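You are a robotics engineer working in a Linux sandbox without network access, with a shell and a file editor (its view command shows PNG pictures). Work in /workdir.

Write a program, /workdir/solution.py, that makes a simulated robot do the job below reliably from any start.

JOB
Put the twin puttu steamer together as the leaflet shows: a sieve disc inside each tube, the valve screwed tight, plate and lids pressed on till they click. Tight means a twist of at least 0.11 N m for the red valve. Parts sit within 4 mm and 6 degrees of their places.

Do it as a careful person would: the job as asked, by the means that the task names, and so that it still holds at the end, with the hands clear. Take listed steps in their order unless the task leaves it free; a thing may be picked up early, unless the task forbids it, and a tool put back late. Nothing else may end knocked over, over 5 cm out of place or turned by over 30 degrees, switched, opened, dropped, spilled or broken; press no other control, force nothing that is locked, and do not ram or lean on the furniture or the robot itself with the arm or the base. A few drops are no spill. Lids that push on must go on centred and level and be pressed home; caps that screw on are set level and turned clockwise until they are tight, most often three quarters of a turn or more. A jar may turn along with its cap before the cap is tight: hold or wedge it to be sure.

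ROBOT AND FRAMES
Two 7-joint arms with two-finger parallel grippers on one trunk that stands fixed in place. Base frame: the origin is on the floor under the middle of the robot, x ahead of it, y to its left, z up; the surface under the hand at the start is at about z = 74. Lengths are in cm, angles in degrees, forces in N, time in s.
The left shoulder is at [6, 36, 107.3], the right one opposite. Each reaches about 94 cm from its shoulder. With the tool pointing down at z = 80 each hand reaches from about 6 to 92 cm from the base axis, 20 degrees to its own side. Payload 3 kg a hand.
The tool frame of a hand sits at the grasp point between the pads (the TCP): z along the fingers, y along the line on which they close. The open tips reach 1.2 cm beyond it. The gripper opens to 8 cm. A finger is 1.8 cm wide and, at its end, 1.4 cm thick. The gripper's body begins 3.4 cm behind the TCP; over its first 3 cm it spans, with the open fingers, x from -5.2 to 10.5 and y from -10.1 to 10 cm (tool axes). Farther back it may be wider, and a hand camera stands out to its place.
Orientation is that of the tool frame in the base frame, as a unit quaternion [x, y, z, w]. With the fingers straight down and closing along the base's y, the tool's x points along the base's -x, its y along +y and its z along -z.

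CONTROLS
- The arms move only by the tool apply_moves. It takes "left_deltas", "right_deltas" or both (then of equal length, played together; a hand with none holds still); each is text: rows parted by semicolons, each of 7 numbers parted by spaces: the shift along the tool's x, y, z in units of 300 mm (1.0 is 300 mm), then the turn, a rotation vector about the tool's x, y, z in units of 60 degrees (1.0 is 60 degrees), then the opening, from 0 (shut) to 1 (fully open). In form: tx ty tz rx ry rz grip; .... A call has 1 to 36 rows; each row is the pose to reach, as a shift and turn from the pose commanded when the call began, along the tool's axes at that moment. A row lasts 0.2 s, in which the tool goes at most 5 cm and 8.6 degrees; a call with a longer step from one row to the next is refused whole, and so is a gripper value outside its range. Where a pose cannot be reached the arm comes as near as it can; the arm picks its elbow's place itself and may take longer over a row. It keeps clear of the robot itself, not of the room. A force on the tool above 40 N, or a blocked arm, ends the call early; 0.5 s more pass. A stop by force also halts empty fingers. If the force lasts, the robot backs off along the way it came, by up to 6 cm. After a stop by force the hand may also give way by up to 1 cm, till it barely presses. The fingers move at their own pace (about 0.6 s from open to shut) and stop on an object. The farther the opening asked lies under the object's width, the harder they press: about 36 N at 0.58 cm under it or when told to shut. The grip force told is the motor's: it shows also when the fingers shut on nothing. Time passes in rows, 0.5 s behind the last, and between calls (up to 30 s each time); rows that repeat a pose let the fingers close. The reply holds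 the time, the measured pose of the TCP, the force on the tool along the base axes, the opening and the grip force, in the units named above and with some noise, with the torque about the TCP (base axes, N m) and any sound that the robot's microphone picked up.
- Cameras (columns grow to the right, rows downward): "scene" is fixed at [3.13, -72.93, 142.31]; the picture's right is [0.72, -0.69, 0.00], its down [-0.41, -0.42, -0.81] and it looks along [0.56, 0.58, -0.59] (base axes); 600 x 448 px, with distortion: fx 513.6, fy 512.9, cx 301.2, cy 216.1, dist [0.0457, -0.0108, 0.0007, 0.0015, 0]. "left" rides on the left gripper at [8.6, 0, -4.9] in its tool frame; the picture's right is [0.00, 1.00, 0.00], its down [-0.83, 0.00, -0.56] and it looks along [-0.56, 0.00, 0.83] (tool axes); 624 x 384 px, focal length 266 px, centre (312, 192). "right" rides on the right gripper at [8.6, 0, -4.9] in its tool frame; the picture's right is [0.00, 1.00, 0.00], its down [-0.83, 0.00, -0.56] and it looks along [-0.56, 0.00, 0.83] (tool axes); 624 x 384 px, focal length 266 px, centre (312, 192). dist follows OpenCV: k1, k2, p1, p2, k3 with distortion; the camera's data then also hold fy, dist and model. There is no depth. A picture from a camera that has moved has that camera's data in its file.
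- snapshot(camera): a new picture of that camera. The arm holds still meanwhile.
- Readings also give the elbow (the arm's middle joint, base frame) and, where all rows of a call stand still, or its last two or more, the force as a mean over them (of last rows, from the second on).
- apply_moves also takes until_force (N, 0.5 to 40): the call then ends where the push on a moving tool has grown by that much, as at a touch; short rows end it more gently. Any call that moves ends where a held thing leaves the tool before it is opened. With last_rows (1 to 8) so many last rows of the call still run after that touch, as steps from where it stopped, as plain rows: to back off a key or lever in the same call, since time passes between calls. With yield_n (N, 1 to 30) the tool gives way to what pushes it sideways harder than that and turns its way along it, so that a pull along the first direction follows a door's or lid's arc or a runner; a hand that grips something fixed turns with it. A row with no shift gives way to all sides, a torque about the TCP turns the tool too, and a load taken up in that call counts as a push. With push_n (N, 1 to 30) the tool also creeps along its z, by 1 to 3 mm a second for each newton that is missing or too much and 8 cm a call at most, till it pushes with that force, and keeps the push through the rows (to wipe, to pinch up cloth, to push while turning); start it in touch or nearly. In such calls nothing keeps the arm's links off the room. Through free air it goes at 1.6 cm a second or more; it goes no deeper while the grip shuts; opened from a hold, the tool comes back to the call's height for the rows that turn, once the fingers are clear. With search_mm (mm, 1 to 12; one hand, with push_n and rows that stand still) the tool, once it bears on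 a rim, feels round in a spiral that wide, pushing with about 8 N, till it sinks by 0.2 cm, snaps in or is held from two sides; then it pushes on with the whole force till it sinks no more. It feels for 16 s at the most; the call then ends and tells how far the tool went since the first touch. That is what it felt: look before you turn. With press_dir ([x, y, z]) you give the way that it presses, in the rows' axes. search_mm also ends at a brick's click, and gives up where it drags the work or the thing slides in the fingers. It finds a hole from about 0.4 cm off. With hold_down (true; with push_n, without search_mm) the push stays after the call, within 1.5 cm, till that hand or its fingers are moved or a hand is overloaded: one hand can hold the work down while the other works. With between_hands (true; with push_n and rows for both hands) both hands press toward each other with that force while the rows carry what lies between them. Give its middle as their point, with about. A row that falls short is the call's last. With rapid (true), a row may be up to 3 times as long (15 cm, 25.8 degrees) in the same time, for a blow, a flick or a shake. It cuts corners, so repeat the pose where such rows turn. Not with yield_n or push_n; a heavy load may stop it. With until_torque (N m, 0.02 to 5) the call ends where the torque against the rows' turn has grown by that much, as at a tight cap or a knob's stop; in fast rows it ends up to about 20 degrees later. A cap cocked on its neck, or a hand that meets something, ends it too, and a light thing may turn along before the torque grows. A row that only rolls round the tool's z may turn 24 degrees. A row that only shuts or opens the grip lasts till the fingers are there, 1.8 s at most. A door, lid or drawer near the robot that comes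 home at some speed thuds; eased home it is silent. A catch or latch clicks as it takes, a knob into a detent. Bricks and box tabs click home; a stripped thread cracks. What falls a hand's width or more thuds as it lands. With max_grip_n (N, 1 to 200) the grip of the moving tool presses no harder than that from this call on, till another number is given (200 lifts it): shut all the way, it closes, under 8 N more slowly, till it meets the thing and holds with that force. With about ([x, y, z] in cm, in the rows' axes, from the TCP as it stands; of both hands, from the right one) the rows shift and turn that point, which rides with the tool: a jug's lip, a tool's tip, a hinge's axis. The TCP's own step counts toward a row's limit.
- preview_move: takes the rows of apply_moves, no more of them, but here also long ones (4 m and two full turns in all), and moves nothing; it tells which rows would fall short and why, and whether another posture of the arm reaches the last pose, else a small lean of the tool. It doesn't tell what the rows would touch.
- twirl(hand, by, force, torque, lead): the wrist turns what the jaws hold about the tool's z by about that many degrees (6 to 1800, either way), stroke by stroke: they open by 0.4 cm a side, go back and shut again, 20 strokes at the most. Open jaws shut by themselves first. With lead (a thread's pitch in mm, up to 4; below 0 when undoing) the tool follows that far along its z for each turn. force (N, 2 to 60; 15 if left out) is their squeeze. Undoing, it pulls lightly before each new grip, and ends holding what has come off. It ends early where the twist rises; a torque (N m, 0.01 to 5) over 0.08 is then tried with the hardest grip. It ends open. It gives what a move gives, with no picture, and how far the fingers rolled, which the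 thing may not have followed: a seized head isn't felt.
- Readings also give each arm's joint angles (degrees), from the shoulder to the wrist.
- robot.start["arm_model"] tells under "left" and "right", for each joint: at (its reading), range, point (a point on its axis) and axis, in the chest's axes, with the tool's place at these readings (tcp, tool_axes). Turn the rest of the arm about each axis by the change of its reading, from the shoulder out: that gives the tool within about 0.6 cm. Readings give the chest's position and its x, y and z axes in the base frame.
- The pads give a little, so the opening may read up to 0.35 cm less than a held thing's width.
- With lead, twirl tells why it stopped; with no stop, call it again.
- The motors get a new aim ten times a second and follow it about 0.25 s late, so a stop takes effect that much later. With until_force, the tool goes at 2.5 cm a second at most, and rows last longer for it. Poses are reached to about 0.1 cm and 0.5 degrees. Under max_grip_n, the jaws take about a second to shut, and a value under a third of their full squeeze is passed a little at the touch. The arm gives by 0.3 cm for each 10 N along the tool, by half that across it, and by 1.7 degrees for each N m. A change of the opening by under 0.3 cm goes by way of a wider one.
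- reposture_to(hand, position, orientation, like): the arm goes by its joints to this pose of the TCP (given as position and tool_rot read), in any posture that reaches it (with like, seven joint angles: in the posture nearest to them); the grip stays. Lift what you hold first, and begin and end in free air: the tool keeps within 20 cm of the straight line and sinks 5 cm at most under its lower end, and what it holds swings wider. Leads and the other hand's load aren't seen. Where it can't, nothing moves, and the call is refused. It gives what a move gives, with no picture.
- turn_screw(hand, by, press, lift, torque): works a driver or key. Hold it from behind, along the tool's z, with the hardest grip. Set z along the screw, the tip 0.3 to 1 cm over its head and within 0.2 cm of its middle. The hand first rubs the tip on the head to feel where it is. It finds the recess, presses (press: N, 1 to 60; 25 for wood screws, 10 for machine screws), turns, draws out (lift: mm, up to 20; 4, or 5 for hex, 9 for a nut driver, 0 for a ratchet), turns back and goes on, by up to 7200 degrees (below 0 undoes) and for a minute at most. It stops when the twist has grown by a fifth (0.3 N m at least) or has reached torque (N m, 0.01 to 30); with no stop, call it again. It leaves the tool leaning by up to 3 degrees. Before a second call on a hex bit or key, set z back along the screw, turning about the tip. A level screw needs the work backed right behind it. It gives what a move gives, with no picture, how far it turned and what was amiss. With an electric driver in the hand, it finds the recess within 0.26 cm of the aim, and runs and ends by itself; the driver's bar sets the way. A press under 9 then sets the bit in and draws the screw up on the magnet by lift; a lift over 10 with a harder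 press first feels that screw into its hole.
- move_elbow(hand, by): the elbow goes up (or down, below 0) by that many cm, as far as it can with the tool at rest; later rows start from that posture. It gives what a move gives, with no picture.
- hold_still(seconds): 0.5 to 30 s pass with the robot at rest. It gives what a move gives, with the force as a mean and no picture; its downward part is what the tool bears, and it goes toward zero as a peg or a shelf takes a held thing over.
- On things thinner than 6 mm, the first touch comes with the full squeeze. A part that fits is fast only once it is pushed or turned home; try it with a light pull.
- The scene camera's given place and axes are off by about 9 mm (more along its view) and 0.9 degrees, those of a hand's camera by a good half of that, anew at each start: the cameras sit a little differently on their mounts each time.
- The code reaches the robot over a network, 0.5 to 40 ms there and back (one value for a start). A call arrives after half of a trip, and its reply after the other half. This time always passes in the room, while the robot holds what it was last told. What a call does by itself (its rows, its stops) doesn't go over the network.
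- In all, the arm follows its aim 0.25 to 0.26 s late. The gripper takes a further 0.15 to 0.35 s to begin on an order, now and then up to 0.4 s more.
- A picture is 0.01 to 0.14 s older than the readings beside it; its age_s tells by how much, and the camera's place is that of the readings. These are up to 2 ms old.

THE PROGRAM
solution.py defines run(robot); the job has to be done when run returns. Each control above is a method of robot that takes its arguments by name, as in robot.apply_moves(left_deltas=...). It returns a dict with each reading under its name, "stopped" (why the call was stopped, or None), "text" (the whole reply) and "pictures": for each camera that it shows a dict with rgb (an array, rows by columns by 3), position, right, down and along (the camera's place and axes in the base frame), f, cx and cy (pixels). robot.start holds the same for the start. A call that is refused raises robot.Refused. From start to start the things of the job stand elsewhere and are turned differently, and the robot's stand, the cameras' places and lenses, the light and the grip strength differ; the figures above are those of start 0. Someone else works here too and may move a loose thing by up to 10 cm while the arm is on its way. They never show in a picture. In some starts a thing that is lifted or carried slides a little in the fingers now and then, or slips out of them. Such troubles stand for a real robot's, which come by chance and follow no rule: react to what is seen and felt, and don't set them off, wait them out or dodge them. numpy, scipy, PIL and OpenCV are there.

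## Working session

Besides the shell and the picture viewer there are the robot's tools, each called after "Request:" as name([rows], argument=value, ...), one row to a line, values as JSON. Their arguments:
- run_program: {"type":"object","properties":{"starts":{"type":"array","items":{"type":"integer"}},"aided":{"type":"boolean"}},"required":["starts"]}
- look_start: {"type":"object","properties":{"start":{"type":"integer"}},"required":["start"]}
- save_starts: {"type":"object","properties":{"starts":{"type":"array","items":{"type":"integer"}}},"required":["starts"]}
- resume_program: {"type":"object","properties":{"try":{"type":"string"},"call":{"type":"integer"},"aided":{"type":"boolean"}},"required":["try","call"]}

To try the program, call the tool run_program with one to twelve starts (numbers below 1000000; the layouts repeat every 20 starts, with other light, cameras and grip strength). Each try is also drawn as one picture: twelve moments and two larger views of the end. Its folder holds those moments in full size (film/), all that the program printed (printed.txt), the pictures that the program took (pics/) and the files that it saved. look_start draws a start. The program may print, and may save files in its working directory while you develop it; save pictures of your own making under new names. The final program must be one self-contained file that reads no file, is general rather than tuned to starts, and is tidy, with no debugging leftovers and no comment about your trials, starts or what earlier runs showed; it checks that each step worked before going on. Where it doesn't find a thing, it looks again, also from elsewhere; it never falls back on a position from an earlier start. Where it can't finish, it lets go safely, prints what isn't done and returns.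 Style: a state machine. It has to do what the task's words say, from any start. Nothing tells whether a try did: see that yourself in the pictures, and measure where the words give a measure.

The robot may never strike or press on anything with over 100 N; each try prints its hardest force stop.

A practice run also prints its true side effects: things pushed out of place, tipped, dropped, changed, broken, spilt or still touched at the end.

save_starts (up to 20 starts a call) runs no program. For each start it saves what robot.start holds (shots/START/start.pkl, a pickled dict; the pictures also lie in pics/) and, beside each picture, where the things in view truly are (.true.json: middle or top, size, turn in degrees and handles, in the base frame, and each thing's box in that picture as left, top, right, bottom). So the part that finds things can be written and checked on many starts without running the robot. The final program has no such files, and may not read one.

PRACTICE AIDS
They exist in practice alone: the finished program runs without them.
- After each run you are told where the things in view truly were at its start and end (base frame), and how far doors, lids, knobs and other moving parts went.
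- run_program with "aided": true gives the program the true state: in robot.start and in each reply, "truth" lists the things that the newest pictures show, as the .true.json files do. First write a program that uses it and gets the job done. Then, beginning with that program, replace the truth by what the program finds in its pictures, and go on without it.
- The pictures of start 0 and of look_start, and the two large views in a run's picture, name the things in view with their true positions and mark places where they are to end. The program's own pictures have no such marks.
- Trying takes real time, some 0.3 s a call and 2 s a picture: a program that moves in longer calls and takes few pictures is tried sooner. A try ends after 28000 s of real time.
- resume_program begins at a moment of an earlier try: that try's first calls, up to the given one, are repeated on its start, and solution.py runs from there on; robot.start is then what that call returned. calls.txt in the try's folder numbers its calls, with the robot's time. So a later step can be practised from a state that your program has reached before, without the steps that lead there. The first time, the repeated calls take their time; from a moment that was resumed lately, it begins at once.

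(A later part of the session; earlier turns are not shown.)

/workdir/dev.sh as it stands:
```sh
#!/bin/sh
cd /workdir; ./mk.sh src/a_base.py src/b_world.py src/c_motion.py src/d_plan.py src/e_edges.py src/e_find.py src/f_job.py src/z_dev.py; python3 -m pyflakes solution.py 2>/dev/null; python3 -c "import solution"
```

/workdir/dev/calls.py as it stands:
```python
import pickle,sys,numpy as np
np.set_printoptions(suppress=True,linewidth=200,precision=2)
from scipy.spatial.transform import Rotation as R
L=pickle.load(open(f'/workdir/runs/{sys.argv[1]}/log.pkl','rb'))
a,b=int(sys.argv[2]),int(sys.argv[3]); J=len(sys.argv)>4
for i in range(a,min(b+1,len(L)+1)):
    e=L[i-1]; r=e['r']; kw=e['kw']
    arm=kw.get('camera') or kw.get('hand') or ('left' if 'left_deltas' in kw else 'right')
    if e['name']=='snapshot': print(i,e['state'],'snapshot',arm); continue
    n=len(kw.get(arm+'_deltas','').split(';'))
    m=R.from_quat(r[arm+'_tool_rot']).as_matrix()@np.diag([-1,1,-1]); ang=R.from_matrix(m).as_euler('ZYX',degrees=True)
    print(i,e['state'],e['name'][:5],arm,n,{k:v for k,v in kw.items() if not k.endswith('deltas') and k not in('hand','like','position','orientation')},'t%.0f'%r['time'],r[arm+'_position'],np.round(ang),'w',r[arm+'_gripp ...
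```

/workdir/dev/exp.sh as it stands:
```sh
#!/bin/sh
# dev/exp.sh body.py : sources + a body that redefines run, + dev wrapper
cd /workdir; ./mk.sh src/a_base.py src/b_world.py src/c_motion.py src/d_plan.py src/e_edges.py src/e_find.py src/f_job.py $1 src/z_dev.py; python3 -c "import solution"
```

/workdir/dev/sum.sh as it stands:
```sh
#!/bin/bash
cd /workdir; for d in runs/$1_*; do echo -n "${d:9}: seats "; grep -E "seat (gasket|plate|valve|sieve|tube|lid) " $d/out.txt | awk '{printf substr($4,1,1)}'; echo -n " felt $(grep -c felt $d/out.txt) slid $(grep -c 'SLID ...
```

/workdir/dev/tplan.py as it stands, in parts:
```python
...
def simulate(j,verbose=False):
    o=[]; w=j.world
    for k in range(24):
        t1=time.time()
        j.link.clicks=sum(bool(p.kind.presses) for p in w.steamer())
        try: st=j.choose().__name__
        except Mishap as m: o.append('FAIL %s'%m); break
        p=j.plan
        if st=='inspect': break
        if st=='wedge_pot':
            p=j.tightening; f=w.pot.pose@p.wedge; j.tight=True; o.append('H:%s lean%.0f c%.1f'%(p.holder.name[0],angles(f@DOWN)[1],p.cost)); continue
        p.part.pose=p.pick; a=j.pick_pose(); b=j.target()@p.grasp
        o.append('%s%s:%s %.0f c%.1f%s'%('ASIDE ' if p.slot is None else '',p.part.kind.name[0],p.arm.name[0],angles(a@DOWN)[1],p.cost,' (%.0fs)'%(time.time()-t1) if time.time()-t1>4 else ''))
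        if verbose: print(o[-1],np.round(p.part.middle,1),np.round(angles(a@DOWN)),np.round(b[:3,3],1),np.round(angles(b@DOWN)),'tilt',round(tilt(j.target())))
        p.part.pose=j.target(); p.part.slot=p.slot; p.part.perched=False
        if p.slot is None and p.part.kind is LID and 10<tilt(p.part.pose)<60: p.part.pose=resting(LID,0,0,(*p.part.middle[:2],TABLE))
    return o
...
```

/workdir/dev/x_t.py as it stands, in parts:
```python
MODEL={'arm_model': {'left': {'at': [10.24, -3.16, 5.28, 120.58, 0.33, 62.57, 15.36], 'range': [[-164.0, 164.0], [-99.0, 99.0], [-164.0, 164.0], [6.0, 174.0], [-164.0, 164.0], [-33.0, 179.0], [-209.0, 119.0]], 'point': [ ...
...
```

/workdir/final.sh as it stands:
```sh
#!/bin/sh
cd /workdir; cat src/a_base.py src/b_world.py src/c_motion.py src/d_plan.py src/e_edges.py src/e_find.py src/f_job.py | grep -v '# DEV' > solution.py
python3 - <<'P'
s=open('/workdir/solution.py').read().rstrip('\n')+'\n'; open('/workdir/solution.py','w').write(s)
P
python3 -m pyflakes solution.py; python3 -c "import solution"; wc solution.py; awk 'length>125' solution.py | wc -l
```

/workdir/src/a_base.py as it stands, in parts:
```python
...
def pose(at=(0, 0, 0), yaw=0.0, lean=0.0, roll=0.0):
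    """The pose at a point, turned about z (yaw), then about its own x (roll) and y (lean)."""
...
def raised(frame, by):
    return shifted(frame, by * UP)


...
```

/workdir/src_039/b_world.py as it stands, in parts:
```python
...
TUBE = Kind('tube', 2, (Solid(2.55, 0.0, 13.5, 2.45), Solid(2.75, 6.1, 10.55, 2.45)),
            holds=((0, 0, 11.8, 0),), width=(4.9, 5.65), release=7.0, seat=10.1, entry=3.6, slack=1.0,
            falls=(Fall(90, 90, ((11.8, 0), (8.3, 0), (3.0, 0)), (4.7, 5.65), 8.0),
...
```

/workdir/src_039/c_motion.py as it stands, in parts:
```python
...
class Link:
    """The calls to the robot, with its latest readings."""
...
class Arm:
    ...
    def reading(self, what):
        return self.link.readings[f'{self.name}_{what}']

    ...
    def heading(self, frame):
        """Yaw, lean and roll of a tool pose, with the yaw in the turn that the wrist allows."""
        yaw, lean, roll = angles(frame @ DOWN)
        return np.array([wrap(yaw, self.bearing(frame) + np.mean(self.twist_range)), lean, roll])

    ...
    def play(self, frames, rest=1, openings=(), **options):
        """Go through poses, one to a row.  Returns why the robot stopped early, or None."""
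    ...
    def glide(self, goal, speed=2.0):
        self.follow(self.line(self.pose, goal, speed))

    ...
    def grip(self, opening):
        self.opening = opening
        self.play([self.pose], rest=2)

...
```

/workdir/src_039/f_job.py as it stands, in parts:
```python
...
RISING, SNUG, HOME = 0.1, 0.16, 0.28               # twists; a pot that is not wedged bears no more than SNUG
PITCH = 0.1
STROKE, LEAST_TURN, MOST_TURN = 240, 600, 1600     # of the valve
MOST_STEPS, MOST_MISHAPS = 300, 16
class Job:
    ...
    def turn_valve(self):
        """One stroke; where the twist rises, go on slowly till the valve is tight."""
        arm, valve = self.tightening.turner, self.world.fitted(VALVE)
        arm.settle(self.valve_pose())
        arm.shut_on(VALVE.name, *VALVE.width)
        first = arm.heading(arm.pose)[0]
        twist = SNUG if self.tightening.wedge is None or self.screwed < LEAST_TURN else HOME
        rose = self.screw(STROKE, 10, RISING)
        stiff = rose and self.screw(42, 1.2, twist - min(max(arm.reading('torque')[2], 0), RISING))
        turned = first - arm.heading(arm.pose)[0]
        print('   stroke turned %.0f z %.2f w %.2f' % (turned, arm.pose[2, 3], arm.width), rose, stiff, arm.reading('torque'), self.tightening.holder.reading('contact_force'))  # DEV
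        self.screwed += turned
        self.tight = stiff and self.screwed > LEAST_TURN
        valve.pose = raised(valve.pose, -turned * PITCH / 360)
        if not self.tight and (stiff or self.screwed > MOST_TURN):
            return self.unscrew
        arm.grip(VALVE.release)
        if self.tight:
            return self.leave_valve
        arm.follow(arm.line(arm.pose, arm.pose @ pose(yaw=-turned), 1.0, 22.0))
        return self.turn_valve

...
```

Request:
run_program(starts=[112,113,114,115,116,117,118,119])

```text
start 112: the program ran to its end; ended at 512 s after 247 calls; force stops 0; side effects: none; picture: runs/039_start112/film.png
truly, at the start (base frame, cm): puttu pot middle [69.6, -3.6, 78.7], turned 92.0 degrees; orange gasket middle [79.1, -35.5, 74.8], turned -84.0 degrees; sieve disc middle [44.3, 8.9, 75.8], turned -116.0 degrees; puttu tube middle [53.2, -8.1, 80.7], turned -106.0 degrees; sieve disc middle [81.0, 22.9, 75.8], turned -125.0 degrees; puttu tube middle [42.5, -23.6, 80.7], turned -4.0 degrees; socket plate middle [64.5, 19.4, 75.8], turned -87.0 degrees; red valve middle [63.7, 32.3, 75.3], turned 134.0 degrees; tube lid middle [47.7, -37.7, 75.5], turned -106.0 degrees; tube lid middle [63.6, -30.7, 75.5], turned -165.0 degrees; leaflet middle [94.0, -12.2, 87.3], turned -84.0 degrees
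truly, at the end (base frame, cm): puttu pot middle [69.5, -3.6, 78.7], turned 91.0 degrees; orange gasket middle [69.4, -3.6, 83.0], turned -66.0 degrees; puttu tube middle [69.4, -7.5, 90.9], turned -106.0 degrees; puttu tube middle [69.5, 0.1, 90.9], turned -19.0 degrees; socket plate middle [69.5, -3.6, 84.4], turned -90.0 degrees; red valve middle [63.7, -3.6, 85.5], turned 104.0 degrees; tube lid middle [69.4, -7.5, 98.3], turned -76.0 degrees; tube lid middle [69.5, 0.1, 98.3], turned -120.0 degrees
The steamer is put together.

start 113: the program ran to its end; ended at 562 s after 270 calls; force stops 1, the hardest at 40 N; side effects: none; picture: runs/039_start113/film.png
truly, at the start (base frame, cm): puttu pot middle [64.8, -1.8, 78.7], turned -94.0 degrees; orange gasket middle [66.8, -33.0, 74.7], turned 75.0 degrees; sieve disc middle [49.8, 18.9, 75.8], turned -176.0 degrees; puttu tube middle [43.4, -2.2, 80.7], turned -89.0 degrees; sieve disc middle [67.8, 17.9, 75.8], turned 111.0 degrees; puttu tube middle [63.2, -57.4, 80.7], turned -150.0 degrees; socket plate middle [53.9, 34.7, 75.8], turned -47.0 degrees; red valve middle [43.5, 4.6, 75.3], turned 51.0 degrees; tube lid middle [41.2, -42.2, 75.5], turned 64.0 degrees; tube lid middle [42.8, -24.5, 75.5], turned -114.0 degrees; leaflet middle [88.4, 0.1, 87.3], turned -92.0 degrees
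truly, at the end (base frame, cm): puttu pot middle [64.4, -1.1, 78.7], turned -99.0 degrees; orange gasket middle [64.5, -1.1, 83.0], turned 152.0 degrees; puttu tube middle [65.2, 2.6, 90.9], turned -99.0 degrees; puttu tube middle [63.8, -5.0, 90.9], turned -55.0 degrees; socket plate middle [64.4, -1.1, 84.4], turned -100.0 degrees; red valve middle [58.7, -0.1, 85.5], turned 84.0 degrees; tube lid middle [63.8, -5.0, 98.3], turned 114.0 degrees; tube lid middle [65.2, 2.6, 98.3], turned -94.0 degrees
bring: the gasket slipped out of the fingers
The steamer is put together.

start 114: the program ran to its end; ended at 525 s after 252 calls; force stops 0; side effects: none; picture: runs/039_start114/film.png
truly, at the start (base frame, cm): puttu pot middle [53.4, 10.4, 78.7], turned 167.0 degrees; orange gasket middle [70.3, -22.7, 74.8], turned -95.0 degrees; sieve disc middle [58.5, 34.4, 75.8], turned -58.0 degrees; puttu tube middle [52.8, -12.3, 80.7], turned -103.0 degrees; sieve disc middle [68.5, -7.5, 75.8], turned -122.0 degrees; puttu tube middle [76.4, -49.6, 80.7], turned -38.0 degrees; socket plate middle [45.1, 34.3, 75.8], turned 93.0 degrees; red valve middle [68.8, 28.6, 75.3], turned 168.0 degrees; tube lid middle [46.6, -48.3, 75.5], turned -155.0 degrees; tube lid middle [62.1, -40.3, 75.5], turned 88.0 degrees; leaflet middle [89.4, -2.7, 87.3], turned -95.0 degrees
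truly, at the end (base frame, cm): puttu pot middle [53.4, 10.2, 78.7], turned 166.0 degrees; orange gasket middle [53.4, 10.3, 83.0], turned -68.0 degrees; puttu tube middle [49.8, 11.2, 90.9], turned -86.0 degrees; puttu tube middle [57.0, 9.3, 90.9], turned -23.0 degrees; socket plate middle [53.4, 10.2, 84.4], turned 165.0 degrees; red valve middle [54.9, 15.8, 85.5], turned 135.0 degrees; tube lid middle [57.0, 9.3, 98.3], turned -95.0 degrees; tube lid middle [49.8, 11.2, 98.3], turned 118.0 degrees
The steamer is put together.

start 115: the program ran to its end; ended at 501 s after 244 calls; force stops 0; side effects: none; picture: runs/039_start115/film.png
truly, at the start (base frame, cm): puttu pot middle [60.0, 0.0, 78.7], turned -90.0 degrees; orange gasket middle [72.4, -31.3, 74.8], turned -81.0 degrees; sieve disc middle [78.0, 33.4, 75.8], turned 37.0 degrees; puttu tube middle [39.5, 4.5, 80.7], turned 164.0 degrees; sieve disc middle [55.1, 39.4, 75.8], turned 140.0 degrees; puttu tube middle [38.7, -11.8, 80.7], turned -123.0 degrees; socket plate middle [49.4, 22.4, 75.8], turned -88.0 degrees; red valve middle [68.5, 19.7, 75.3], turned -87.0 degrees; tube lid middle [55.5, -22.8, 75.5], turned 10.0 degrees; tube lid middle [53.8, -40.7, 75.5], turned -51.0 degrees
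truly, at the end (base frame, cm): puttu pot middle [59.7, -0.1, 78.7], turned -94.0 degrees; orange gasket middle [59.7, 0.0, 83.0], turned -56.0 degrees; puttu tube middle [59.3, -3.8, 90.9], turned 173.0 degrees; puttu tube middle [60.1, 3.7, 90.9], turned -76.0 degrees; socket plate middle [59.7, -0.1, 84.4], turned -96.0 degrees; red valve middle [53.9, 0.5, 85.5], turned -33.0 degrees; tube lid middle [60.1, 3.7, 98.3], turned 20.0 degrees; tube lid middle [59.3, -3.8, 98.3], turned -26.0 degrees
The steamer is put together.

start 116: the program ran to its end; ended at 495 s after 250 calls; force stops 0; side effects: none; picture: runs/039_start116/film.png
truly, at the start (base frame, cm): puttu pot middle [64.0, -6.1, 78.7], turned 0.0 degrees; orange gasket middle [73.1, -27.3, 74.8], turned -90.0 degrees; sieve disc middle [71.1, 16.0, 75.8], turned 117.0 degrees; puttu tube middle [37.9, 1.6, 80.7], turned 17.0 degrees; sieve disc middle [36.0, 38.8, 75.8], turned -174.0 degrees; puttu tube middle [54.9, -23.9, 80.7], turned -152.0 degrees; socket plate middle [51.4, 17.9, 75.8], turned 21.0 degrees; red valve middle [71.3, 31.6, 75.3], turned 136.0 degrees; tube lid middle [58.5, -33.4, 75.5], turned 4.0 degrees; tube lid middle [44.6, -31.7, 75.5], turned -180.0 degrees; leaflet middle [90.6, -5.8, 87.3], turned -90.0 degrees
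truly, at the end (base frame, cm): puttu pot middle [64.1, -6.4, 78.7], turned -4.0 degrees; orange gasket middle [64.1, -6.4, 83.0], turned -80.0 degrees; puttu tube middle [68.0, -6.7, 90.9], turned -23.0 degrees; puttu tube middle [60.3, -6.1, 90.9], turned -142.0 degrees; socket plate middle [64.1, -6.4, 84.4], turned -5.0 degrees; red valve middle [63.6, -12.2, 85.5], turned 71.0 degrees; tube lid middle [68.0, -6.7, 98.3], turned 30.0 degrees; tube lid middle [60.3, -6.1, 98.3], turned -155.0 degrees
The steamer is put together.

start 117: the program ran to its end; ended at 586 s after 285 calls; force stops 0; side effects: none; picture: runs/039_start117/film.png
truly, at the start (base frame, cm): puttu pot middle [45.3, -5.9, 78.7], turned 79.0 degrees; orange gasket middle [75.0, -23.6, 74.8], turned -86.0 degrees; sieve disc middle [63.1, -9.6, 75.8], turned -72.0 degrees; puttu tube middle [50.2, -27.7, 80.7], turned -146.0 degrees; sieve disc middle [70.6, 16.7, 75.8], turned 81.0 degrees; puttu tube middle [72.8, 0.6, 80.7], turned -62.0 degrees; socket plate middle [39.3, 19.8, 75.8], turned 84.0 degrees; red valve middle [71.7, 30.7, 75.3], turned -73.0 degrees; tube lid middle [54.0, -43.8, 75.5], turned -104.0 degrees; tube lid middle [68.7, -39.3, 75.5], turned 178.0 degrees
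truly, at the end (base frame, cm): puttu pot middle [45.2, -6.1, 78.7], turned 76.0 degrees; orange gasket middle [45.2, -6.1, 83.0], turned -55.0 degrees; puttu tube middle [44.3, -9.8, 90.9], turned -138.0 degrees; puttu tube middle [46.1, -2.3, 90.9], turned -137.0 degrees; socket plate middle [45.2, -6.1, 84.4], turned -104.0 degrees; red valve middle [39.6, -4.7, 85.5], turned -131.0 degrees; tube lid middle [44.3, -9.8, 98.3], turned -58.0 degrees; tube lid middle [46.1, -2.3, 98.3], turned -135.0 degrees
bring: the plate has swung in the fingers
The steamer is put together.

start 118: the program ran to its end; ended at 511 s after 255 calls; force stops 0; side effects: none; picture: runs/039_start118/film.png
truly, at the start (base frame, cm): puttu pot middle [43.7, -5.0, 78.7], turned 142.0 degrees; orange gasket middle [69.3, -30.8, 74.7], turned -175.0 degrees; sieve disc middle [40.8, 15.6, 75.8], turned 33.0 degrees; puttu tube middle [65.5, -11.0, 80.7], turned -44.0 degrees; sieve disc middle [69.9, 3.5, 75.8], turned 123.0 degrees; puttu tube middle [48.4, -31.2, 80.7], turned 162.0 degrees; socket plate middle [57.0, 20.0, 75.8], turned -90.0 degrees; red valve middle [62.4, 35.7, 75.3], turned -14.0 degrees; tube lid middle [42.3, -42.2, 75.5], turned 14.0 degrees; tube lid middle [52.4, -45.0, 75.5], turned -147.0 degrees
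truly, at the end (base frame, cm): puttu pot middle [43.8, -5.0, 78.7], turned 140.0 degrees; orange gasket middle [43.8, -5.0, 83.0], turned -155.0 degrees; puttu tube middle [46.7, -7.4, 90.9], turned -41.0 degrees; puttu tube middle [40.8, -2.6, 90.9], turned 144.0 degrees; socket plate middle [43.8, -5.0, 84.4], turned 140.0 degrees; red valve middle [47.5, -0.6, 85.5], turned -56.0 degrees; tube lid middle [40.8, -2.6, 98.3], turned 34.0 degrees; tube lid middle [46.7, -7.4, 98.3], turned -98.0 degrees
The steamer is put together.

start 119: the program ran to its end; ended at 552 s after 275 calls; force stops 0; side effects: none; picture: runs/039_start119/film.png
truly, at the start (base frame, cm): puttu pot middle [53.5, 9.4, 78.7], turned -135.0 degrees; orange gasket middle [86.8, -23.7, 74.7], turned 161.0 degrees; sieve disc middle [62.9, 55.6, 75.8], turned -88.0 degrees; puttu tube middle [53.2, -32.1, 80.7], turned -14.0 degrees; sieve disc middle [77.2, 25.2, 75.8], turned 90.0 degrees; puttu tube middle [75.6, 0.5, 80.7], turned 73.0 degrees; socket plate middle [56.4, 35.4, 75.8], turned -86.0 degrees; red valve middle [68.7, 34.3, 75.3], turned 51.0 degrees; tube lid middle [69.2, -26.0, 75.5], turned 176.0 degrees; tube lid middle [52.0, -16.9, 75.5], turned -3.0 degrees
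truly, at the end (base frame, cm): puttu pot middle [54.0, 9.0, 78.7], turned -138.0 degrees; orange gasket middle [54.0, 9.0, 83.0], turned 127.0 degrees; puttu tube middle [56.8, 11.5, 90.9], turned 30.0 degrees; puttu tube middle [51.2, 6.6, 90.9], turned 84.0 degrees; socket plate middle [54.0, 9.0, 84.4], turned 42.0 degrees; red valve middle [57.9, 4.7, 85.5], turned 5.0 degrees; tube lid middle [51.2, 6.6, 98.3], turned -157.0 degrees; tube lid middle [56.8, 11.5, 98.3], turned 9.0 degrees
bring: the valve slipped out of the fingers
The steamer is put together.
```

```bash
cd /workdir && python3 - <<'E'
import pickle,glob,numpy as np
from scipy.spatial.transform import Rotation as R
A=[]
for p in sorted(glob.glob('runs/0[23]*_start*/log.pkl')):
    try: L=pickle.load(open(p,'rb'))
    except Exception: continue
    for i,e in enumerate(L[:-1]):
        if e['state']=='grasp' and e['name']=='apply_moves' and L[i+1]['name']=='snapshot' and (L[i+1].get('plan') or [0])[0]=='tube':
            a='left' if 'left_deltas' in e['kw'] else 'right'; r=e['r']; q=L[i-1]['r']
            lean=np.degrees(np.arccos(-R.from_quat(r[a+'_tool_rot']).as_matrix()[2,2]))
            A.append((q[a+'_position'][2],r[a+'_position'][2]-q[a+'_position'][2],r[a+'_gripper_width'],r[a+'_contact_force'][2],lean,bool(r['stopped'])))
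A=np.array(A); np.set_printoptions(suppress=True,precision=2); print(len(A)); print(np.percentile(A,[0,5,25,50,75,95,100],axis=0))
print(A[(A[:,5]>0)|(A[:,3]>4)|(A[:,2]>5.2)][:30])
E
```

```text
80
[[76.65 -0.02  5.06 -1.2   0.    0.  ]
 [85.7  -0.01  5.09 -0.81  0.    0.  ]
 [85.76  0.    5.13 -0.1   0.11  0.  ]
 [85.79  0.01  5.17  0.3   0.24  0.  ]
 [85.84  0.03  5.39  0.83  0.36  0.  ]
 [85.93  0.09  5.43  2.8  12.07  0.  ]
 [86.07  0.12  5.48  3.7  12.28  1.  ]]
[[85.8   0.01  5.38  0.3   0.26  0.  ]
 [85.71 -0.01  5.37 -0.2   0.32  0.  ]
 [85.76  0.02  5.45  0.2   0.26  0.  ]
 [85.77 -0.01  5.38 -0.4   0.36  0.  ]
 [85.73  0.01  5.4   0.2   0.16  0.  ]
 [85.7   0.06  5.47  0.1   0.32  0.  ]
 [85.74  0.01  5.4  -0.9   0.36  0.  ]
 [85.75  0.01  5.48 -1.2   0.23  0.  ]
 [85.79  0.    5.41  0.4   0.26  0.  ]
 [85.78 -0.01  5.42  0.5   0.26  0.  ]
 [85.75  0.01  5.41 -1.1   0.47  0.  ]
 [85.74  0.    5.39 -0.3   0.16  0.  ]
 [85.77  0.01  5.36  0.    0.11  0.  ]
 [85.89  0.02  5.36 -0.1  12.06  0.  ]
 [85.79  0.09  5.08 -0.8   0.36  1.  ]
 [85.78  0.08  5.21  0.4   0.41  0.  ]
 [85.76  0.    5.43  0.6   0.26  0.  ]
 [85.77  0.01  5.45  0.2   0.36  0.  ]
 [85.79 -0.02  5.4   0.2   0.16  0.  ]
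 [85.73  0.01  5.38  0.7   0.36  0.  ]
 [85.78  0.    5.39  0.8   0.    0.  ]
 [85.73  0.01  5.39 -0.3   0.34  0.  ]
 [85.76  0.    5.38  0.5   0.41  0.  ]
 [85.73  0.01  5.4   0.6   0.11  0.  ]
 [85.75  0.    5.4   0.6   0.23  0.  ]
 [85.75  0.01  5.4   0.    0.    0.  ]
 [85.77  0.    5.38 -0.3   0.11  0.  ]
 [85.78  0.01  5.39 -0.4   0.34  0.  ]
 [85.74  0.    5.38 -0.1   0.16  0.  ]
 [85.72  0.    5.4   0.5   0.46  0.  ]]
```

```bash
cd /workdir && sed -i 's/holds=((0, 0, 11.8, 0),)/holds=((0, 0, 12.15, 0),)/' src/b_world.py && grep -n "12.15, 0" src/b_world.py && python3 - <<'E'
import pickle,glob,numpy as np,re,collections
D=collections.defaultdict(list)
for p in sorted(glob.glob('runs/0[23]*_start*/log.pkl')):
    if p[5:8]<'025': continue
    try: L=pickle.load(open(p,'rb'))
    except Exception: continue
    for i,e in enumerate(L[:-1]):
        if e['state']=='grasp' and e['name']=='apply_moves' and L[i+1]['name']=='snapshot' and L[i+1].get('plan'):
            a='left' if 'left_deltas' in e['kw'] else 'right'; r=e['r']; q=L[i-1]['r']
            D[L[i+1]['plan'][0]].append((q[a+'_position'][2],r[a+'_position'][2]-q[a+'_position'][2],r[a+'_gripper_width'],r[a+'_contact_force'][2],r[a+'_gripper_force']))
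np.set_printoptions(suppress=True,precision=2,linewidth=200)
for k,A in D.items(): print(k,len(A),*np.percentile(np.array(A),[2,25,50,75,98],axis=0).T)
S=collections.defaultdict(list)
for p in sorted(glob.glob('runs/0[23]*_start*/out.txt')):
    if p[5:8]<'025': continue
    for m in re.finditer(r'seat (\w+) off \[([^\]]*)\]',open(p).read()): S[m[1]].append(float(m[2].split()[2]))
for k,A in S.items(): print(k,len(A),np.percentile(A,[0,5,25,50,75]),np.sort(A)[-14:])
E
python3 dev/tplan.py 0 1 2 3 4 5 6 7 8 9 10 11 12 13 14 15 16 17 18 19 2>&1 | grep -E "^[0-9]+ " | awk '{n=gsub(/ASIDE/,""); f=gsub(/FAIL/,""); printf "%s:%d/%d ", $1, n, f}'
```

```text
61:            holds=((0, 0, 12.15, 0),), width=(4.9, 5.65), release=7.0, seat=10.1, entry=3.6, slack=1.0,
tube 72 [76.69 85.76 85.79 85.83 86.01] [-0.01  0.    0.01  0.03  0.11] [5.08 5.13 5.17 5.39 5.46] [-1.02 -0.1   0.3   1.    3.12] [19.95 25.12 31.55 36.58 44.68]
lid 61 [76.55 76.67 76.71 76.75 76.93] [-0.02  0.    0.    0.01  0.02] [1.94 1.96 1.98 2.   5.05] [-0.98 -0.4   0.    0.3   0.9 ] [19.88 26.6  31.6  36.8  44.02]
sieve 82 [75.6  77.05 77.1  77.16 77.32] [-0.09  0.    0.01  0.01  0.04] [1.4  1.44 1.47 1.51 1.54] [-0.84 -0.2   0.1   0.4   1.21] [18.67 23.5  29.1  35.18 42.62]
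gasket 52 [75.48 75.55 75.6  75.64 85.75] [-0.03  0.01  0.02  0.03  0.07] [1.08 1.14 1.19 1.22 1.27] [-0.7  -0.12  0.25  0.5   1.2 ] [12.91 22.53 26.65 31.45 43.96]
plate 50 [76.89 76.96 77.01 77.05 86.71] [-0.05  0.    0.    0.01  0.03] [6.03 6.06 6.07 6.08 6.1 ] [-0.7   0.    0.35  0.7   2.43] [19.49 23.9  29.1  35.3  44.11]
valve 52 [75.55 75.85 75.9  75.93 76.08] [-0.02 -0.01  0.    0.01  0.02] [2.36 2.42 2.49 2.53 2.55] [-1.2  -0.5  -0.05  0.33  1.  ] [20.62 27.03 29.75 35.5  43.67]
plate 30 [0.08 0.12 0.14 0.15 0.32] [0.16 0.16 0.16 0.17 0.17 0.19 0.36 0.37 0.4  0.43 0.48 0.52 0.57 0.61]
gasket 31 [0.7  0.76 0.89 0.97 1.04] [0.99 0.99 1.   1.03 1.04 1.04 1.04 1.06 1.07 1.11 1.15 1.15 1.2  1.2 ]
valve 31 [-0.02  0.    0.04  0.09  0.76] [0.38 0.55 0.56 0.65 0.68 0.76 0.76 0.76 0.77 0.78 0.78 0.84 0.88 0.89]
sieve 36 [-0.07 -0.01  0.03  0.04  0.11] [0.07 0.08 0.08 0.1  0.11 0.12 0.13 0.17 0.17 0.65 0.68 0.68 0.72 0.72]
tube 51 [-0.21 -0.12  0.01  0.07  0.73] [0.71 0.76 0.77 0.78 0.79 1.28 1.41 1.5  2.5  2.52 2.53 2.53 2.54 2.55]
lid 36 [0.   0.04 0.06 0.08 0.1 ] [0.1  0.1  0.1  0.1  0.1  0.11 0.11 0.11 0.12 0.13 0.14 0.14 0.15 0.2 ]
```

```bash
cd /workdir && python3 dev/tplan.py 0 2>&1 | tail -3 | cut -c1-200; sed -i "s/try: st=j.choose().__name__/try:\n            st=j.choose().__name__\n            if st=='choose_hands': st=j.choose_hands().__name__/" dev/tplan.py; python3 dev/tplan.py 0 1 2 3 4 5 6 7 8 9 10 11 12 13 14 15 16 17 18 19 2>&1 | grep -E "^[0-9]+ " | awk '{n=gsub(/ASIDE/,""); f=gsub(/FAIL/,""); printf "%s:%d/%d ", $1, n, f}'; ./dev.sh
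```

```text
    p.part.pose=p.pick; a=j.pick_pose(); b=j.target()@p.grasp
                ^^^^^^
AttributeError: 'NoneType' object has no attribute 'pick'
0:0/0 1:0/0 2:0/0 3:0/0 4:0/0 5:0/0 6:0/0 7:0/0 8:0/0 9:1/0 10:0/0 11:0/0 12:0/0 13:0/0 14:0/0 15:0/0 16:0/0 17:0/0 18:0/0 19:0/0 
```

Request:
run_program(starts=[231,232,233,234,235,236], aided=true)

```text
start 231: the program ran to its end; ended at 563 s after 274 calls; force stops 0; side effects: none; picture: runs/040_start231/film.png
truly, at the start (base frame, cm): puttu pot middle [55.7, 7.7, 78.7], turned -175.0 degrees; orange gasket middle [75.1, -23.9, 74.7], turned 6.0 degrees; sieve disc middle [82.9, 21.6, 75.8], turned -94.0 degrees; puttu tube middle [63.9, -7.9, 80.7], turned -94.0 degrees; sieve disc middle [81.2, 3.3, 75.8], turned -9.0 degrees; puttu tube middle [53.3, -21.4, 80.7], turned -30.0 degrees; socket plate middle [67.8, 45.2, 75.8], turned 44.0 degrees; red valve middle [72.2, 23.5, 75.3], turned -60.0 degrees; tube lid middle [60.1, -43.2, 75.5], turned -78.0 degrees; tube lid middle [77.6, -42.3, 75.5], turned -22.0 degrees
truly, at the end (base frame, cm): puttu pot middle [56.2, 7.2, 78.7], turned 180.0 degrees; orange gasket middle [56.3, 7.2, 83.0], turned 7.0 degrees; puttu tube middle [60.0, 7.2, 90.9], turned -78.0 degrees; puttu tube middle [52.5, 7.3, 90.9], turned 1.0 degrees; socket plate middle [56.2, 7.2, 84.4], turned 0.0 degrees; red valve middle [56.3, 1.4, 85.5], turned -121.0 degrees; tube lid middle [60.0, 7.2, 98.3], turned -32.0 degrees; tube lid middle [52.5, 7.3, 98.3], turned 23.0 degrees

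start 232: the program ran to its end; ended at 499 s after 241 calls; force stops 0; side effects: none; picture: runs/040_start232/film.png
truly, at the start (base frame, cm): puttu pot middle [69.6, -3.6, 78.7], turned 92.0 degrees; orange gasket middle [79.1, -35.5, 74.8], turned -84.0 degrees; sieve disc middle [44.3, 8.9, 75.8], turned -116.0 degrees; puttu tube middle [53.2, -8.1, 80.7], turned -106.0 degrees; sieve disc middle [81.0, 22.9, 75.8], turned -125.0 degrees; puttu tube middle [42.5, -23.6, 80.7], turned -4.0 degrees; socket plate middle [64.5, 19.4, 75.8], turned -87.0 degrees; red valve middle [63.7, 32.3, 75.3], turned 134.0 degrees; tube lid middle [47.7, -37.7, 75.5], turned -106.0 degrees; tube lid middle [63.6, -30.7, 75.5], turned -165.0 degrees
truly, at the end (base frame, cm): puttu pot middle [69.3, -4.0, 78.7], turned 89.0 degrees; orange gasket middle [69.4, -4.0, 83.0], turned -68.0 degrees; puttu tube middle [69.1, -7.8, 90.9], turned -109.0 degrees; puttu tube middle [69.6, -0.2, 90.9], turned 54.0 degrees; socket plate middle [69.3, -4.0, 84.4], turned -93.0 degrees; red valve middle [63.5, -3.7, 85.5], turned 101.0 degrees; tube lid middle [69.1, -7.8, 98.3], turned -79.0 degrees; tube lid middle [69.6, -0.2, 98.3], turned -123.0 degrees

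start 233: the program ran to its end; ended at 548 s after 274 calls; force stops 0; side effects: none; picture: runs/040_start233/film.png
truly, at the start (base frame, cm): puttu pot middle [64.8, -1.8, 78.7], turned -94.0 degrees; orange gasket middle [66.8, -33.0, 74.7], turned 75.0 degrees; sieve disc middle [49.8, 18.9, 75.8], turned -176.0 degrees; puttu tube middle [43.4, -2.2, 80.7], turned -89.0 degrees; sieve disc middle [67.8, 17.9, 75.8], turned 111.0 degrees; puttu tube middle [63.2, -57.4, 80.7], turned -150.0 degrees; socket plate middle [53.9, 34.7, 75.8], turned -47.0 degrees; red valve middle [43.5, 4.6, 75.3], turned 51.0 degrees; tube lid middle [41.2, -42.2, 75.5], turned 64.0 degrees; tube lid middle [42.8, -24.5, 75.5], turned -114.0 degrees; leaflet middle [88.4, 0.1, 87.3], turned -92.0 degrees
truly, at the end (base frame, cm): puttu pot middle [64.9, -1.9, 78.7], turned -96.0 degrees; orange gasket middle [64.8, -1.9, 83.0], turned 100.0 degrees; puttu tube middle [64.4, -5.8, 90.9], turned -82.0 degrees; puttu tube middle [65.3, 2.0, 90.9], turned -51.0 degrees; socket plate middle [64.9, -1.9, 84.4], turned -96.0 degrees; red valve middle [59.1, -1.3, 85.5], turned 89.0 degrees; tube lid middle [65.3, 2.0, 98.3], turned 133.0 degrees; tube lid middle [64.4, -5.8, 98.3], turned -107.0 degrees

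start 234: the program ran to its end; ended at 526 s after 250 calls; force stops 0; side effects: none; picture: runs/040_start234/film.png
truly, at the start (base frame, cm): puttu pot middle [53.4, 10.4, 78.7], turned 167.0 degrees; orange gasket middle [70.3, -22.7, 74.8], turned -95.0 degrees; sieve disc middle [58.5, 34.4, 75.8], turned -58.0 degrees; puttu tube middle [52.8, -12.3, 80.7], turned -103.0 degrees; sieve disc middle [68.5, -7.5, 75.8], turned -122.0 degrees; puttu tube middle [76.4, -49.6, 80.7], turned -38.0 degrees; socket plate middle [45.1, 34.3, 75.8], turned 93.0 degrees; red valve middle [68.8, 28.6, 75.3], turned 168.0 degrees; tube lid middle [46.6, -48.3, 75.5], turned -155.0 degrees; tube lid middle [62.1, -40.3, 75.5], turned 88.0 degrees
truly, at the end (base frame, cm): puttu pot middle [53.2, 10.4, 78.7], turned 165.0 degrees; orange gasket middle [53.3, 10.4, 83.0], turned -68.0 degrees; puttu tube middle [49.5, 11.4, 90.9], turned -88.0 degrees; puttu tube middle [56.9, 9.4, 90.9], turned -23.0 degrees; socket plate middle [53.2, 10.4, 84.4], turned 165.0 degrees; red valve middle [54.7, 16.0, 85.5], turned 137.0 degrees; tube lid middle [49.5, 11.4, 98.3], turned -95.0 degrees; tube lid middle [56.9, 9.4, 98.3], turned 117.0 degrees

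start 235: the program ran to its end; ended at 549 s after 270 calls; force stops 0; side effects: none; picture: runs/040_start235/film.png
truly, at the start (base frame, cm): puttu pot middle [60.0, 0.0, 78.7], turned -90.0 degrees; orange gasket middle [72.4, -31.3, 74.8], turned -81.0 degrees; sieve disc middle [78.0, 33.4, 75.8], turned 37.0 degrees; puttu tube middle [39.5, 4.5, 80.7], turned 164.0 degrees; sieve disc middle [55.1, 39.4, 75.8], turned 140.0 degrees; puttu tube middle [38.7, -11.8, 80.7], turned -123.0 degrees; socket plate middle [49.4, 22.4, 75.8], turned -88.0 degrees; red valve middle [68.5, 19.7, 75.3], turned -87.0 degrees; tube lid middle [55.5, -22.8, 75.5], turned 10.0 degrees; tube lid middle [53.8, -40.7, 75.5], turned -51.0 degrees; leaflet middle [86.4, -7.4, 87.3], turned -81.0 degrees
truly, at the end (base frame, cm): puttu pot middle [60.0, -0.2, 78.7], turned -92.0 degrees; orange gasket middle [60.0, -0.2, 83.0], turned -53.0 degrees; puttu tube middle [60.3, 3.6, 90.9], turned 176.0 degrees; puttu tube middle [59.8, -4.1, 90.9], turned -66.0 degrees; socket plate middle [60.0, -0.2, 84.4], turned -93.0 degrees; red valve middle [54.2, 0.1, 85.5], turned -26.0 degrees; tube lid middle [60.3, 3.6, 98.3], turned 22.0 degrees; tube lid middle [59.8, -4.1, 98.3], turned -23.0 degrees

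start 236: the program ran to its end; ended at 550 s after 275 calls; force stops 0; side effects: none; picture: runs/040_start236/film.png
truly, at the start (base frame, cm): puttu pot middle [64.0, -6.1, 78.7], turned 0.0 degrees; orange gasket middle [73.1, -27.3, 74.8], turned -90.0 degrees; sieve disc middle [71.1, 16.0, 75.8], turned 117.0 degrees; puttu tube middle [37.9, 1.6, 80.7], turned 17.0 degrees; sieve disc middle [36.0, 38.8, 75.8], turned -174.0 degrees; puttu tube middle [54.9, -23.9, 80.7], turned -152.0 degrees; socket plate middle [51.4, 17.9, 75.8], turned 21.0 degrees; red valve middle [71.3, 31.6, 75.3], turned 136.0 degrees; tube lid middle [58.5, -33.4, 75.5], turned 4.0 degrees; tube lid middle [44.6, -31.7, 75.5], turned -180.0 degrees; leaflet middle [90.6, -5.8, 87.3], turned -90.0 degrees
truly, at the end (base frame, cm): puttu pot middle [63.5, -6.5, 78.7], turned -3.0 degrees; orange gasket middle [63.5, -6.5, 83.0], turned -79.0 degrees; puttu tube middle [67.3, -6.7, 90.9], turned -16.0 degrees; puttu tube middle [59.7, -6.2, 90.9], turned -140.0 degrees; socket plate middle [63.5, -6.5, 84.4], turned -3.0 degrees; red valve middle [63.2, -12.3, 85.5], turned 118.0 degrees; tube lid middle [59.7, -6.2, 98.3], turned 32.0 degrees; tube lid middle [67.3, -6.7, 98.3], turned -152.0 degrees
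```

```bash
cd /workdir; dev/sum.sh 040; python3 dev/t51.py 040 | tail -n +2; grep -h "seat tube" runs/040*/out.txt | cut -c1-60
```

```text
start231: seats gpvssttll felt 1 slid 4 press 1 231 approach: the lid is no longer where it was|274 OK|274 END wall 642 cpu 36 rss 244|
start232: seats gpvssttll felt 0 slid 4 press 1 241 OK|241 END wall 591 cpu 32 rss 238|
start233: seats gpvssttll felt 1 slid 4 press 1 232 stopped stopped in row 21 (right hand): the held thing left the tool; the commanded pose is now the measured one|232 bring: the lid slipped out of the fingers|274 OK|274 END wall 636 cpu 37 rss 251|
start234: seats gpvssttll felt 2 slid 4 press 1 250 OK|250 END wall 612 cpu 31 rss 238|
start235: seats gpvssttll felt 0 slid 9 press 1 156 stopped stopped in row 19 (left hand): the held thing left the tool; the commanded pose is now the measured one|156 bring: the sieve slipped out of the fingers|270 OK|270 END wall 602 cpu 37 rss 241|
start236: seats gpvssttll felt 3 slid 5 press 2 156 approach: the sieve is no longer where it was|275 OK|275 END wall 618 cpu 35 rss 240|
040_start231 slow 31.8 T -0.03 -0.03 valve turned 1092.0 dz 1.400 1.100 plate -5.0 pot -4.0
040_start232 slow 31.6 T -0.11 0.00 valve turned 1079.0 dz 1.400 1.100 plate -5.0 pot -4.0
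040_start233 slow 10.3 T -0.09 0.04 valve turned 1080.0 dz 1.400 1.100 plate -1.0 pot -2.0
040_start234 slow 31.1 T -0.04 -0.06 valve turned 1079.0 dz 1.400 1.100 plate -2.0 pot -2.0
040_start235 slow 28.7 T -0.09 -0.04 valve turned 1081.0 dz 1.400 1.100 plate -2.0 pot -2.0
040_start236 slow 14.0 T -0.07 0.03 valve turned 1081.0 dz 1.400 1.100 plate -2.0 pot -2.0
[186 389s]    seat tube off [0.06 0.17 0.11] [0.8, -0.3, 0.3
[205 428s]    seat tube off [-0.06 -0.1   0.09] [0.4, 0.7, -
[178 376s]    seat tube off [-0.03  0.04  0.  ] [-0.3, -0.7,
[197 413s]    seat tube off [-0.01  0.02  0.03] [0.8, 0.0, -
[181 367s]    seat tube off [-0.03  0.03  0.06] [-0.8, -1.0,
[201 412s]    seat tube off [ 0.   -0.02  0.  ] [-0.3, 0.6, 
[184 392s]    seat tube off [-0.03 -0.05 -0.02] [0.0, -0.8, 
[204 434s]    seat tube off [0.01 0.04 0.  ] [0.6, 0.2, -0.2
[207 427s]    seat tube off [ 0.05  0.   -0.02] [-0.8, 0.6, 
[226 464s]    seat tube off [-0.   -0.01  0.04] [0.0, -0.8, 
[207 425s]    seat tube off [ 0.1  -0.03  0.05] [-0.6, 0.5, 
[226 462s]    seat tube off [ 0.11 -0.06  0.03] [-0.1, 0.8, 
```

```bash
cd /workdir && python3 dev/calls.py 040_start231 76 130 | grep -E "until|push" | cut -c1-165; grep -c -i crack runs/0*/out.txt | grep -v ":0"; grep -h heard runs/040*/out.txt | sed 's/.*heard//' | sort | uniq -c
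```

```text
81 seat apply left 19 {'until_force': 2.5} t166 [56.23, 1.88, 86.38] [-39.  -0.   0.] w 2.44 F [-0.2, -0.3, -0.5] T [-0.03, 0.01, -0.02]  stopped in row 14 (left han
89 wedge_pot apply right 8 {'until_force': 4.0} t184 [44.2, 10.95, 80.66] [ -5. -28.  -0.] w 0.02 F [0.4, 0.0, -0.5] T [-0.02, -0.02, -0.01]   
93 reach_valve apply left 8 {'until_force': 3.0} t192 [56.28, 1.51, 86.33] [59.  0.  0.] w 3.63 F [-0.4, 0.3, -0.7] T [-0.03, 0.01, 0.03]   
96 turn_valve apply left 17 {'until_torque': 0.1} t199 [56.42, 1.58, 86.27] [-111.    0.    0.] w 2.38 F [-0.7, 0.6, 0.5] T [0.01, 0.04, 0.03]   
97 turn_valve apply left 8 {'until_torque': 0.1} t201 [56.38, 1.48, 86.23] [179.   0.   0.] w 2.38 F [-0.6, -2.1, 0.0] T [-0.03, -0.17, -0.02]   
103 turn_valve apply left 17 {'until_torque': 0.1} t214 [56.51, 1.47, 86.32] [-110.    0.   -0.] w 2.53 F [1.0, -1.1, 0.4] T [-0.02, 0.05, 0.01]   
104 turn_valve apply left 8 {'until_torque': 0.1} t216 [56.46, 1.51, 86.32] [180.  -0.   0.] w 2.56 F [-0.7, 0.2, 0.2] T [0.05, 0.0, 0.0]   
109 turn_valve apply left 17 {'until_torque': 0.1} t228 [56.42, 1.47, 86.27] [-110.    0.    0.] w 2.56 F [-0.3, -0.6, -0.2] T [-0.02, 0.04, 0.0]   
110 turn_valve apply left 8 {'until_torque': 0.1} t230 [56.4, 1.44, 86.24] [180.   0.   0.] w 2.55 F [0.0, -0.7, -0.3] T [0.0, 0.02, 0.03]   
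116 turn_valve apply left 17 {'until_torque': 0.1} t242 [56.38, 1.6, 86.21] [-111.    0.   -0.] w 2.39 F [-0.5, -0.4, -0.2] T [-0.02, 0.03, 0.01]   
117 turn_valve apply left 8 {'until_torque': 0.1} t245 [56.37, 1.61, 86.19] [179.   0.  -0.] w 2.39 F [-0.5, 0.7, 4.5] T [0.04, 0.01, 0.03]   
123 turn_valve apply left 17 {'until_torque': 0.1} t257 [56.41, 1.6, 86.13] [-66.  -0.  -0.] w 2.54 F [-0.1, -0.2, 0.2] T [0.07, 0.0, -0.03]  stopped in row 14 (left
124 turn_valve apply left 36 {'until_torque': 0.28} t266 [56.36, 1.58, 86.14] [-98.  -0.   0.] w 2.38 F [-0.1, -0.3, 0.3] T [0.01, -0.02, -0.03]  stopped in row 29 (
     18  snap
```

```bash
cd /workdir && python3 - <<'E'
import pickle,glob,numpy as np
o=[]
for p in sorted(glob.glob('runs/0*_start*/log.pkl')):
    try: L=pickle.load(open(p,'rb'))
    except Exception: continue
    for i,e in enumerate(L):
        if e.get('kw',{}).get('until_torque',0)>0.1 and 'r' in e or (p[5:8]=='037' and i==0):
            a='left' if 'left_deltas' in e['kw'] else 'right'
            o.append((e['r'][a+'_gripper_force'],p[5:-8],i+1,a,round(e['kw'].get('until_torque',0),2)))
print(sorted(o)[:8]); print([x[:2] for x in o if x[1][:3]>='037'])
E
```

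```text
Traceback (most recent call last):
  File "<stdin>", line 9, in <module>
KeyError: 'right_gripper_force'
```

```bash
cd /workdir && python3 - <<'E'
import pickle,glob,numpy as np
o=[]
for p in sorted(glob.glob('runs/0*_start*/log.pkl')):
    try: L=pickle.load(open(p,'rb'))
    except Exception: continue
    for i,e in enumerate(L):
        if e.get('kw',{}).get('until_torque',0)>0.1 and 'r' in e or (p[5:8]=='037' and i==1):
            a='left' if 'left_deltas' in e['kw'] else 'right'
            o.append((e['r'].get(a+'_gripper_force',99),p[5:-8],i+1,a,round(e['kw'].get('until_torque',0),2)))
print(len(o),sorted(o)[:8]); print([x[:2] for x in o if x[1][:3]>='037'])
E
```

```text
76 [(18.1, '026_start77', 334, 'right', 0.2), (19.4, '025_start71', 212, 'right', 0.2), (19.6, '038_start224', 126, 'right', 0.27), (21.0, '031_start219', 147, 'left', 0.2), (21.3, '030_start219', 125, 'left', 0.2), (22.1, '040_start233', 123, 'right', 0.28), (22.2, '016_start20', 134, 'right', 0.2), (22.7, '026_start85', 269, 'right', 0.2)]
[(34.4, '037_start220'), (19.6, '038_start224'), (31.4, '038_start225'), (23.0, '038_start226'), (44.4, '038_start228'), (29.2, '038_start229'), (33.4, '038_start230'), (24.4, '040_start231'), (32.0, '040_start232'), (22.1, '040_start233'), (22.7, '040_start234'), (24.1, '040_start235'), (40.1, '040_start236')]
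```

```bash
cd /workdir && cat dev/x_model.py > dev/x_t.py && cat >> dev/x_t.py <<'E'

def run(robot):
    link = Link(robot)
    for k, v in MODEL.items(): link.readings.setdefault(k, v)
    left, right = Arm(link, 'left'), Arm(link, 'right')
    left.opening = right.opening = 0.0
    def screw(by, step, torque, **o):
        first = right.heading(right.pose)[0]
        turns = [right.pose @ pose((0, 0, a * PITCH / 360), a) for a in np.arange(step, by + 0.1, step)]
        s = right.play(turns, until_torque=torque, **o)
        print(torque, 'turned %.1f' % (first - right.heading(right.pose)[0]), bool(s), right.reading('torque')[2], right.width, link.readings.get('heard'))
    for t in (0.25, 0.28, 0.31, 0.34, 0.38, 0.42, 0.5):
        screw(24, 1.2, t)
    right.grip(3.6); right.glide(raised(right.pose, 8))
E
dev/exp.sh dev/x_t.py
```

```text
(no output)
```

Request:
resume_program(try="038_start224", call=125, aided=true)

```text
start 224: the program ran to its end; ended at 297 s after 9 calls; force stops 0; side effects: none; picture: runs/041_start224/film.png
truly, at the start (base frame, cm): puttu pot middle [63.8, -0.3, 78.7], turned 178.0 degrees; orange gasket middle [73.4, -24.5, 74.8], turned -86.0 degrees; sieve disc middle [83.0, 25.1, 75.8], turned -160.0 degrees; puttu tube middle [40.9, -3.5, 80.7], turned -5.0 degrees; sieve disc middle [42.4, 5.8, 75.8], turned 69.0 degrees; puttu tube middle [58.4, -23.4, 80.7], turned -180.0 degrees; socket plate middle [60.6, 23.1, 75.8], turned 163.0 degrees; red valve middle [54.3, 38.7, 75.3], turned -62.0 degrees; tube lid middle [69.8, -40.2, 75.5], turned 132.0 degrees; tube lid middle [52.9, -39.0, 75.5], turned 160.0 degrees; leaflet middle [89.2, -1.8, 87.3], turned -86.0 degrees
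truly, at the end (base frame, cm): puttu pot middle [62.8, -0.2, 78.7], turned 176.0 degrees; orange gasket middle [62.8, -0.3, 83.0], turned -74.0 degrees; sieve disc middle [83.0, 25.1, 75.8], turned -160.0 degrees; puttu tube middle [40.9, -3.5, 80.7], turned -5.0 degrees; sieve disc middle [42.4, 5.8, 75.8], turned 69.0 degrees; puttu tube middle [58.4, -23.4, 80.7], turned -180.0 degrees; socket plate middle [62.8, -0.2, 84.4], turned -8.0 degrees; red valve middle [62.0, -6.0, 85.5], turned -99.0 degrees; tube lid middle [69.8, -40.2, 75.5], turned 132.0 degrees; tube lid middle [52.9, -39.0, 75.5], turned 160.0 degrees; leaflet middle [89.2, -1.8, 87.3], turned -86.0 degrees
```

```bash
cd /workdir && cat runs/041_start224/out.txt
```

```text
[1 266s] 0.25 turned 12.0 True -0.02 2.53 None
[2 267s] 0.28 turned 1.1 True -0.07 2.54 None
[3 272s] 0.31 turned 23.8 False 0.07 2.53 None
[4 278s] 0.34 turned 23.6 False 0.27 2.53 None
[5 282s] 0.38 turned 24.4 False 0.12 2.47 None
[6 288s] 0.42 turned 24.2 False 0.08 2.29 None
[7 294s] 0.5 turned 24.2 True 0.03 0.0 None
[9 297s] END wall 68 cpu 0 rss 83
```

```bash
cd /workdir && python3 - <<'E'
def sub(p,a,b):
    s=open(p).read(); assert s.count(a)==1,(p,a,s.count(a)); open(p,'w').write(s.replace(a,b))
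f='src/f_job.py'
sub(f,"PITCH = 0.1\n","GRIP_TWIST = 0.012                                 # what the pads pass on without slipping, for each N of grip\nPITCH = 0.1\n")
sub(f,"""        twist = SNUG if self.tightening.wedge is None or self.screwed < LEAST_TURN else HOME
""","""        most = SNUG if self.tightening.wedge is None or self.screwed < LEAST_TURN else HOME
        twist = min(max(GRIP_TWIST * arm.reading('gripper_force'), SNUG), most)
""")
E
./final.sh 2>/dev/null; cp solution.py sol_042.py; cp -r src src_042; grep -n "def turn_valve" -A26 solution.py
```

```text
 1828 10450 89022 solution.py
0
1726:    def turn_valve(self):
1727-        """One stroke; where the twist rises, go on slowly till the valve is tight."""
1728-        arm, valve = self.tightening.turner, self.world.fitted(VALVE)
1729-        arm.settle(self.valve_pose())
1730-        arm.shut_on(VALVE.name, *VALVE.width)
1731-        first = arm.heading(arm.pose)[0]
1732-        most = SNUG if self.tightening.wedge is None or self.screwed < LEAST_TURN else HOME
1733-        twist = min(max(GRIP_TWIST * arm.reading('gripper_force'), SNUG), most)
1734-        rose = self.screw(STROKE, 10, RISING)
1735-        stiff = rose and self.screw(42, 1.2, twist - min(max(arm.reading('torque')[2], 0), RISING))
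1736-        turned = first - arm.heading(arm.pose)[0]
1737-        self.screwed += turned
1738-        self.tight = stiff and self.screwed > LEAST_TURN
1739-        valve.pose = raised(valve.pose, -turned * PITCH / 360)
1740-        if not self.tight and (stiff or self.screwed > MOST_TURN):
1741-            return self.unscrew
1742-        arm.grip(VALVE.release)
1743-        if self.tight:
1744-            return self.leave_valve
1745-        arm.follow(arm.line(arm.pose, arm.pose @ pose(yaw=-turned), 1.0, 22.0))
1746-        return self.turn_valve
1747-
1748-    def unscrew(self):
1749-        """Take off a valve that has stuck early or never comes tight, to set it on afresh."""
1750-        arm, valve = self.tightening.turner, self.world.fitted(VALVE)
1751-        self.screwed = 0.0
1752-        for _ in range(3):
```

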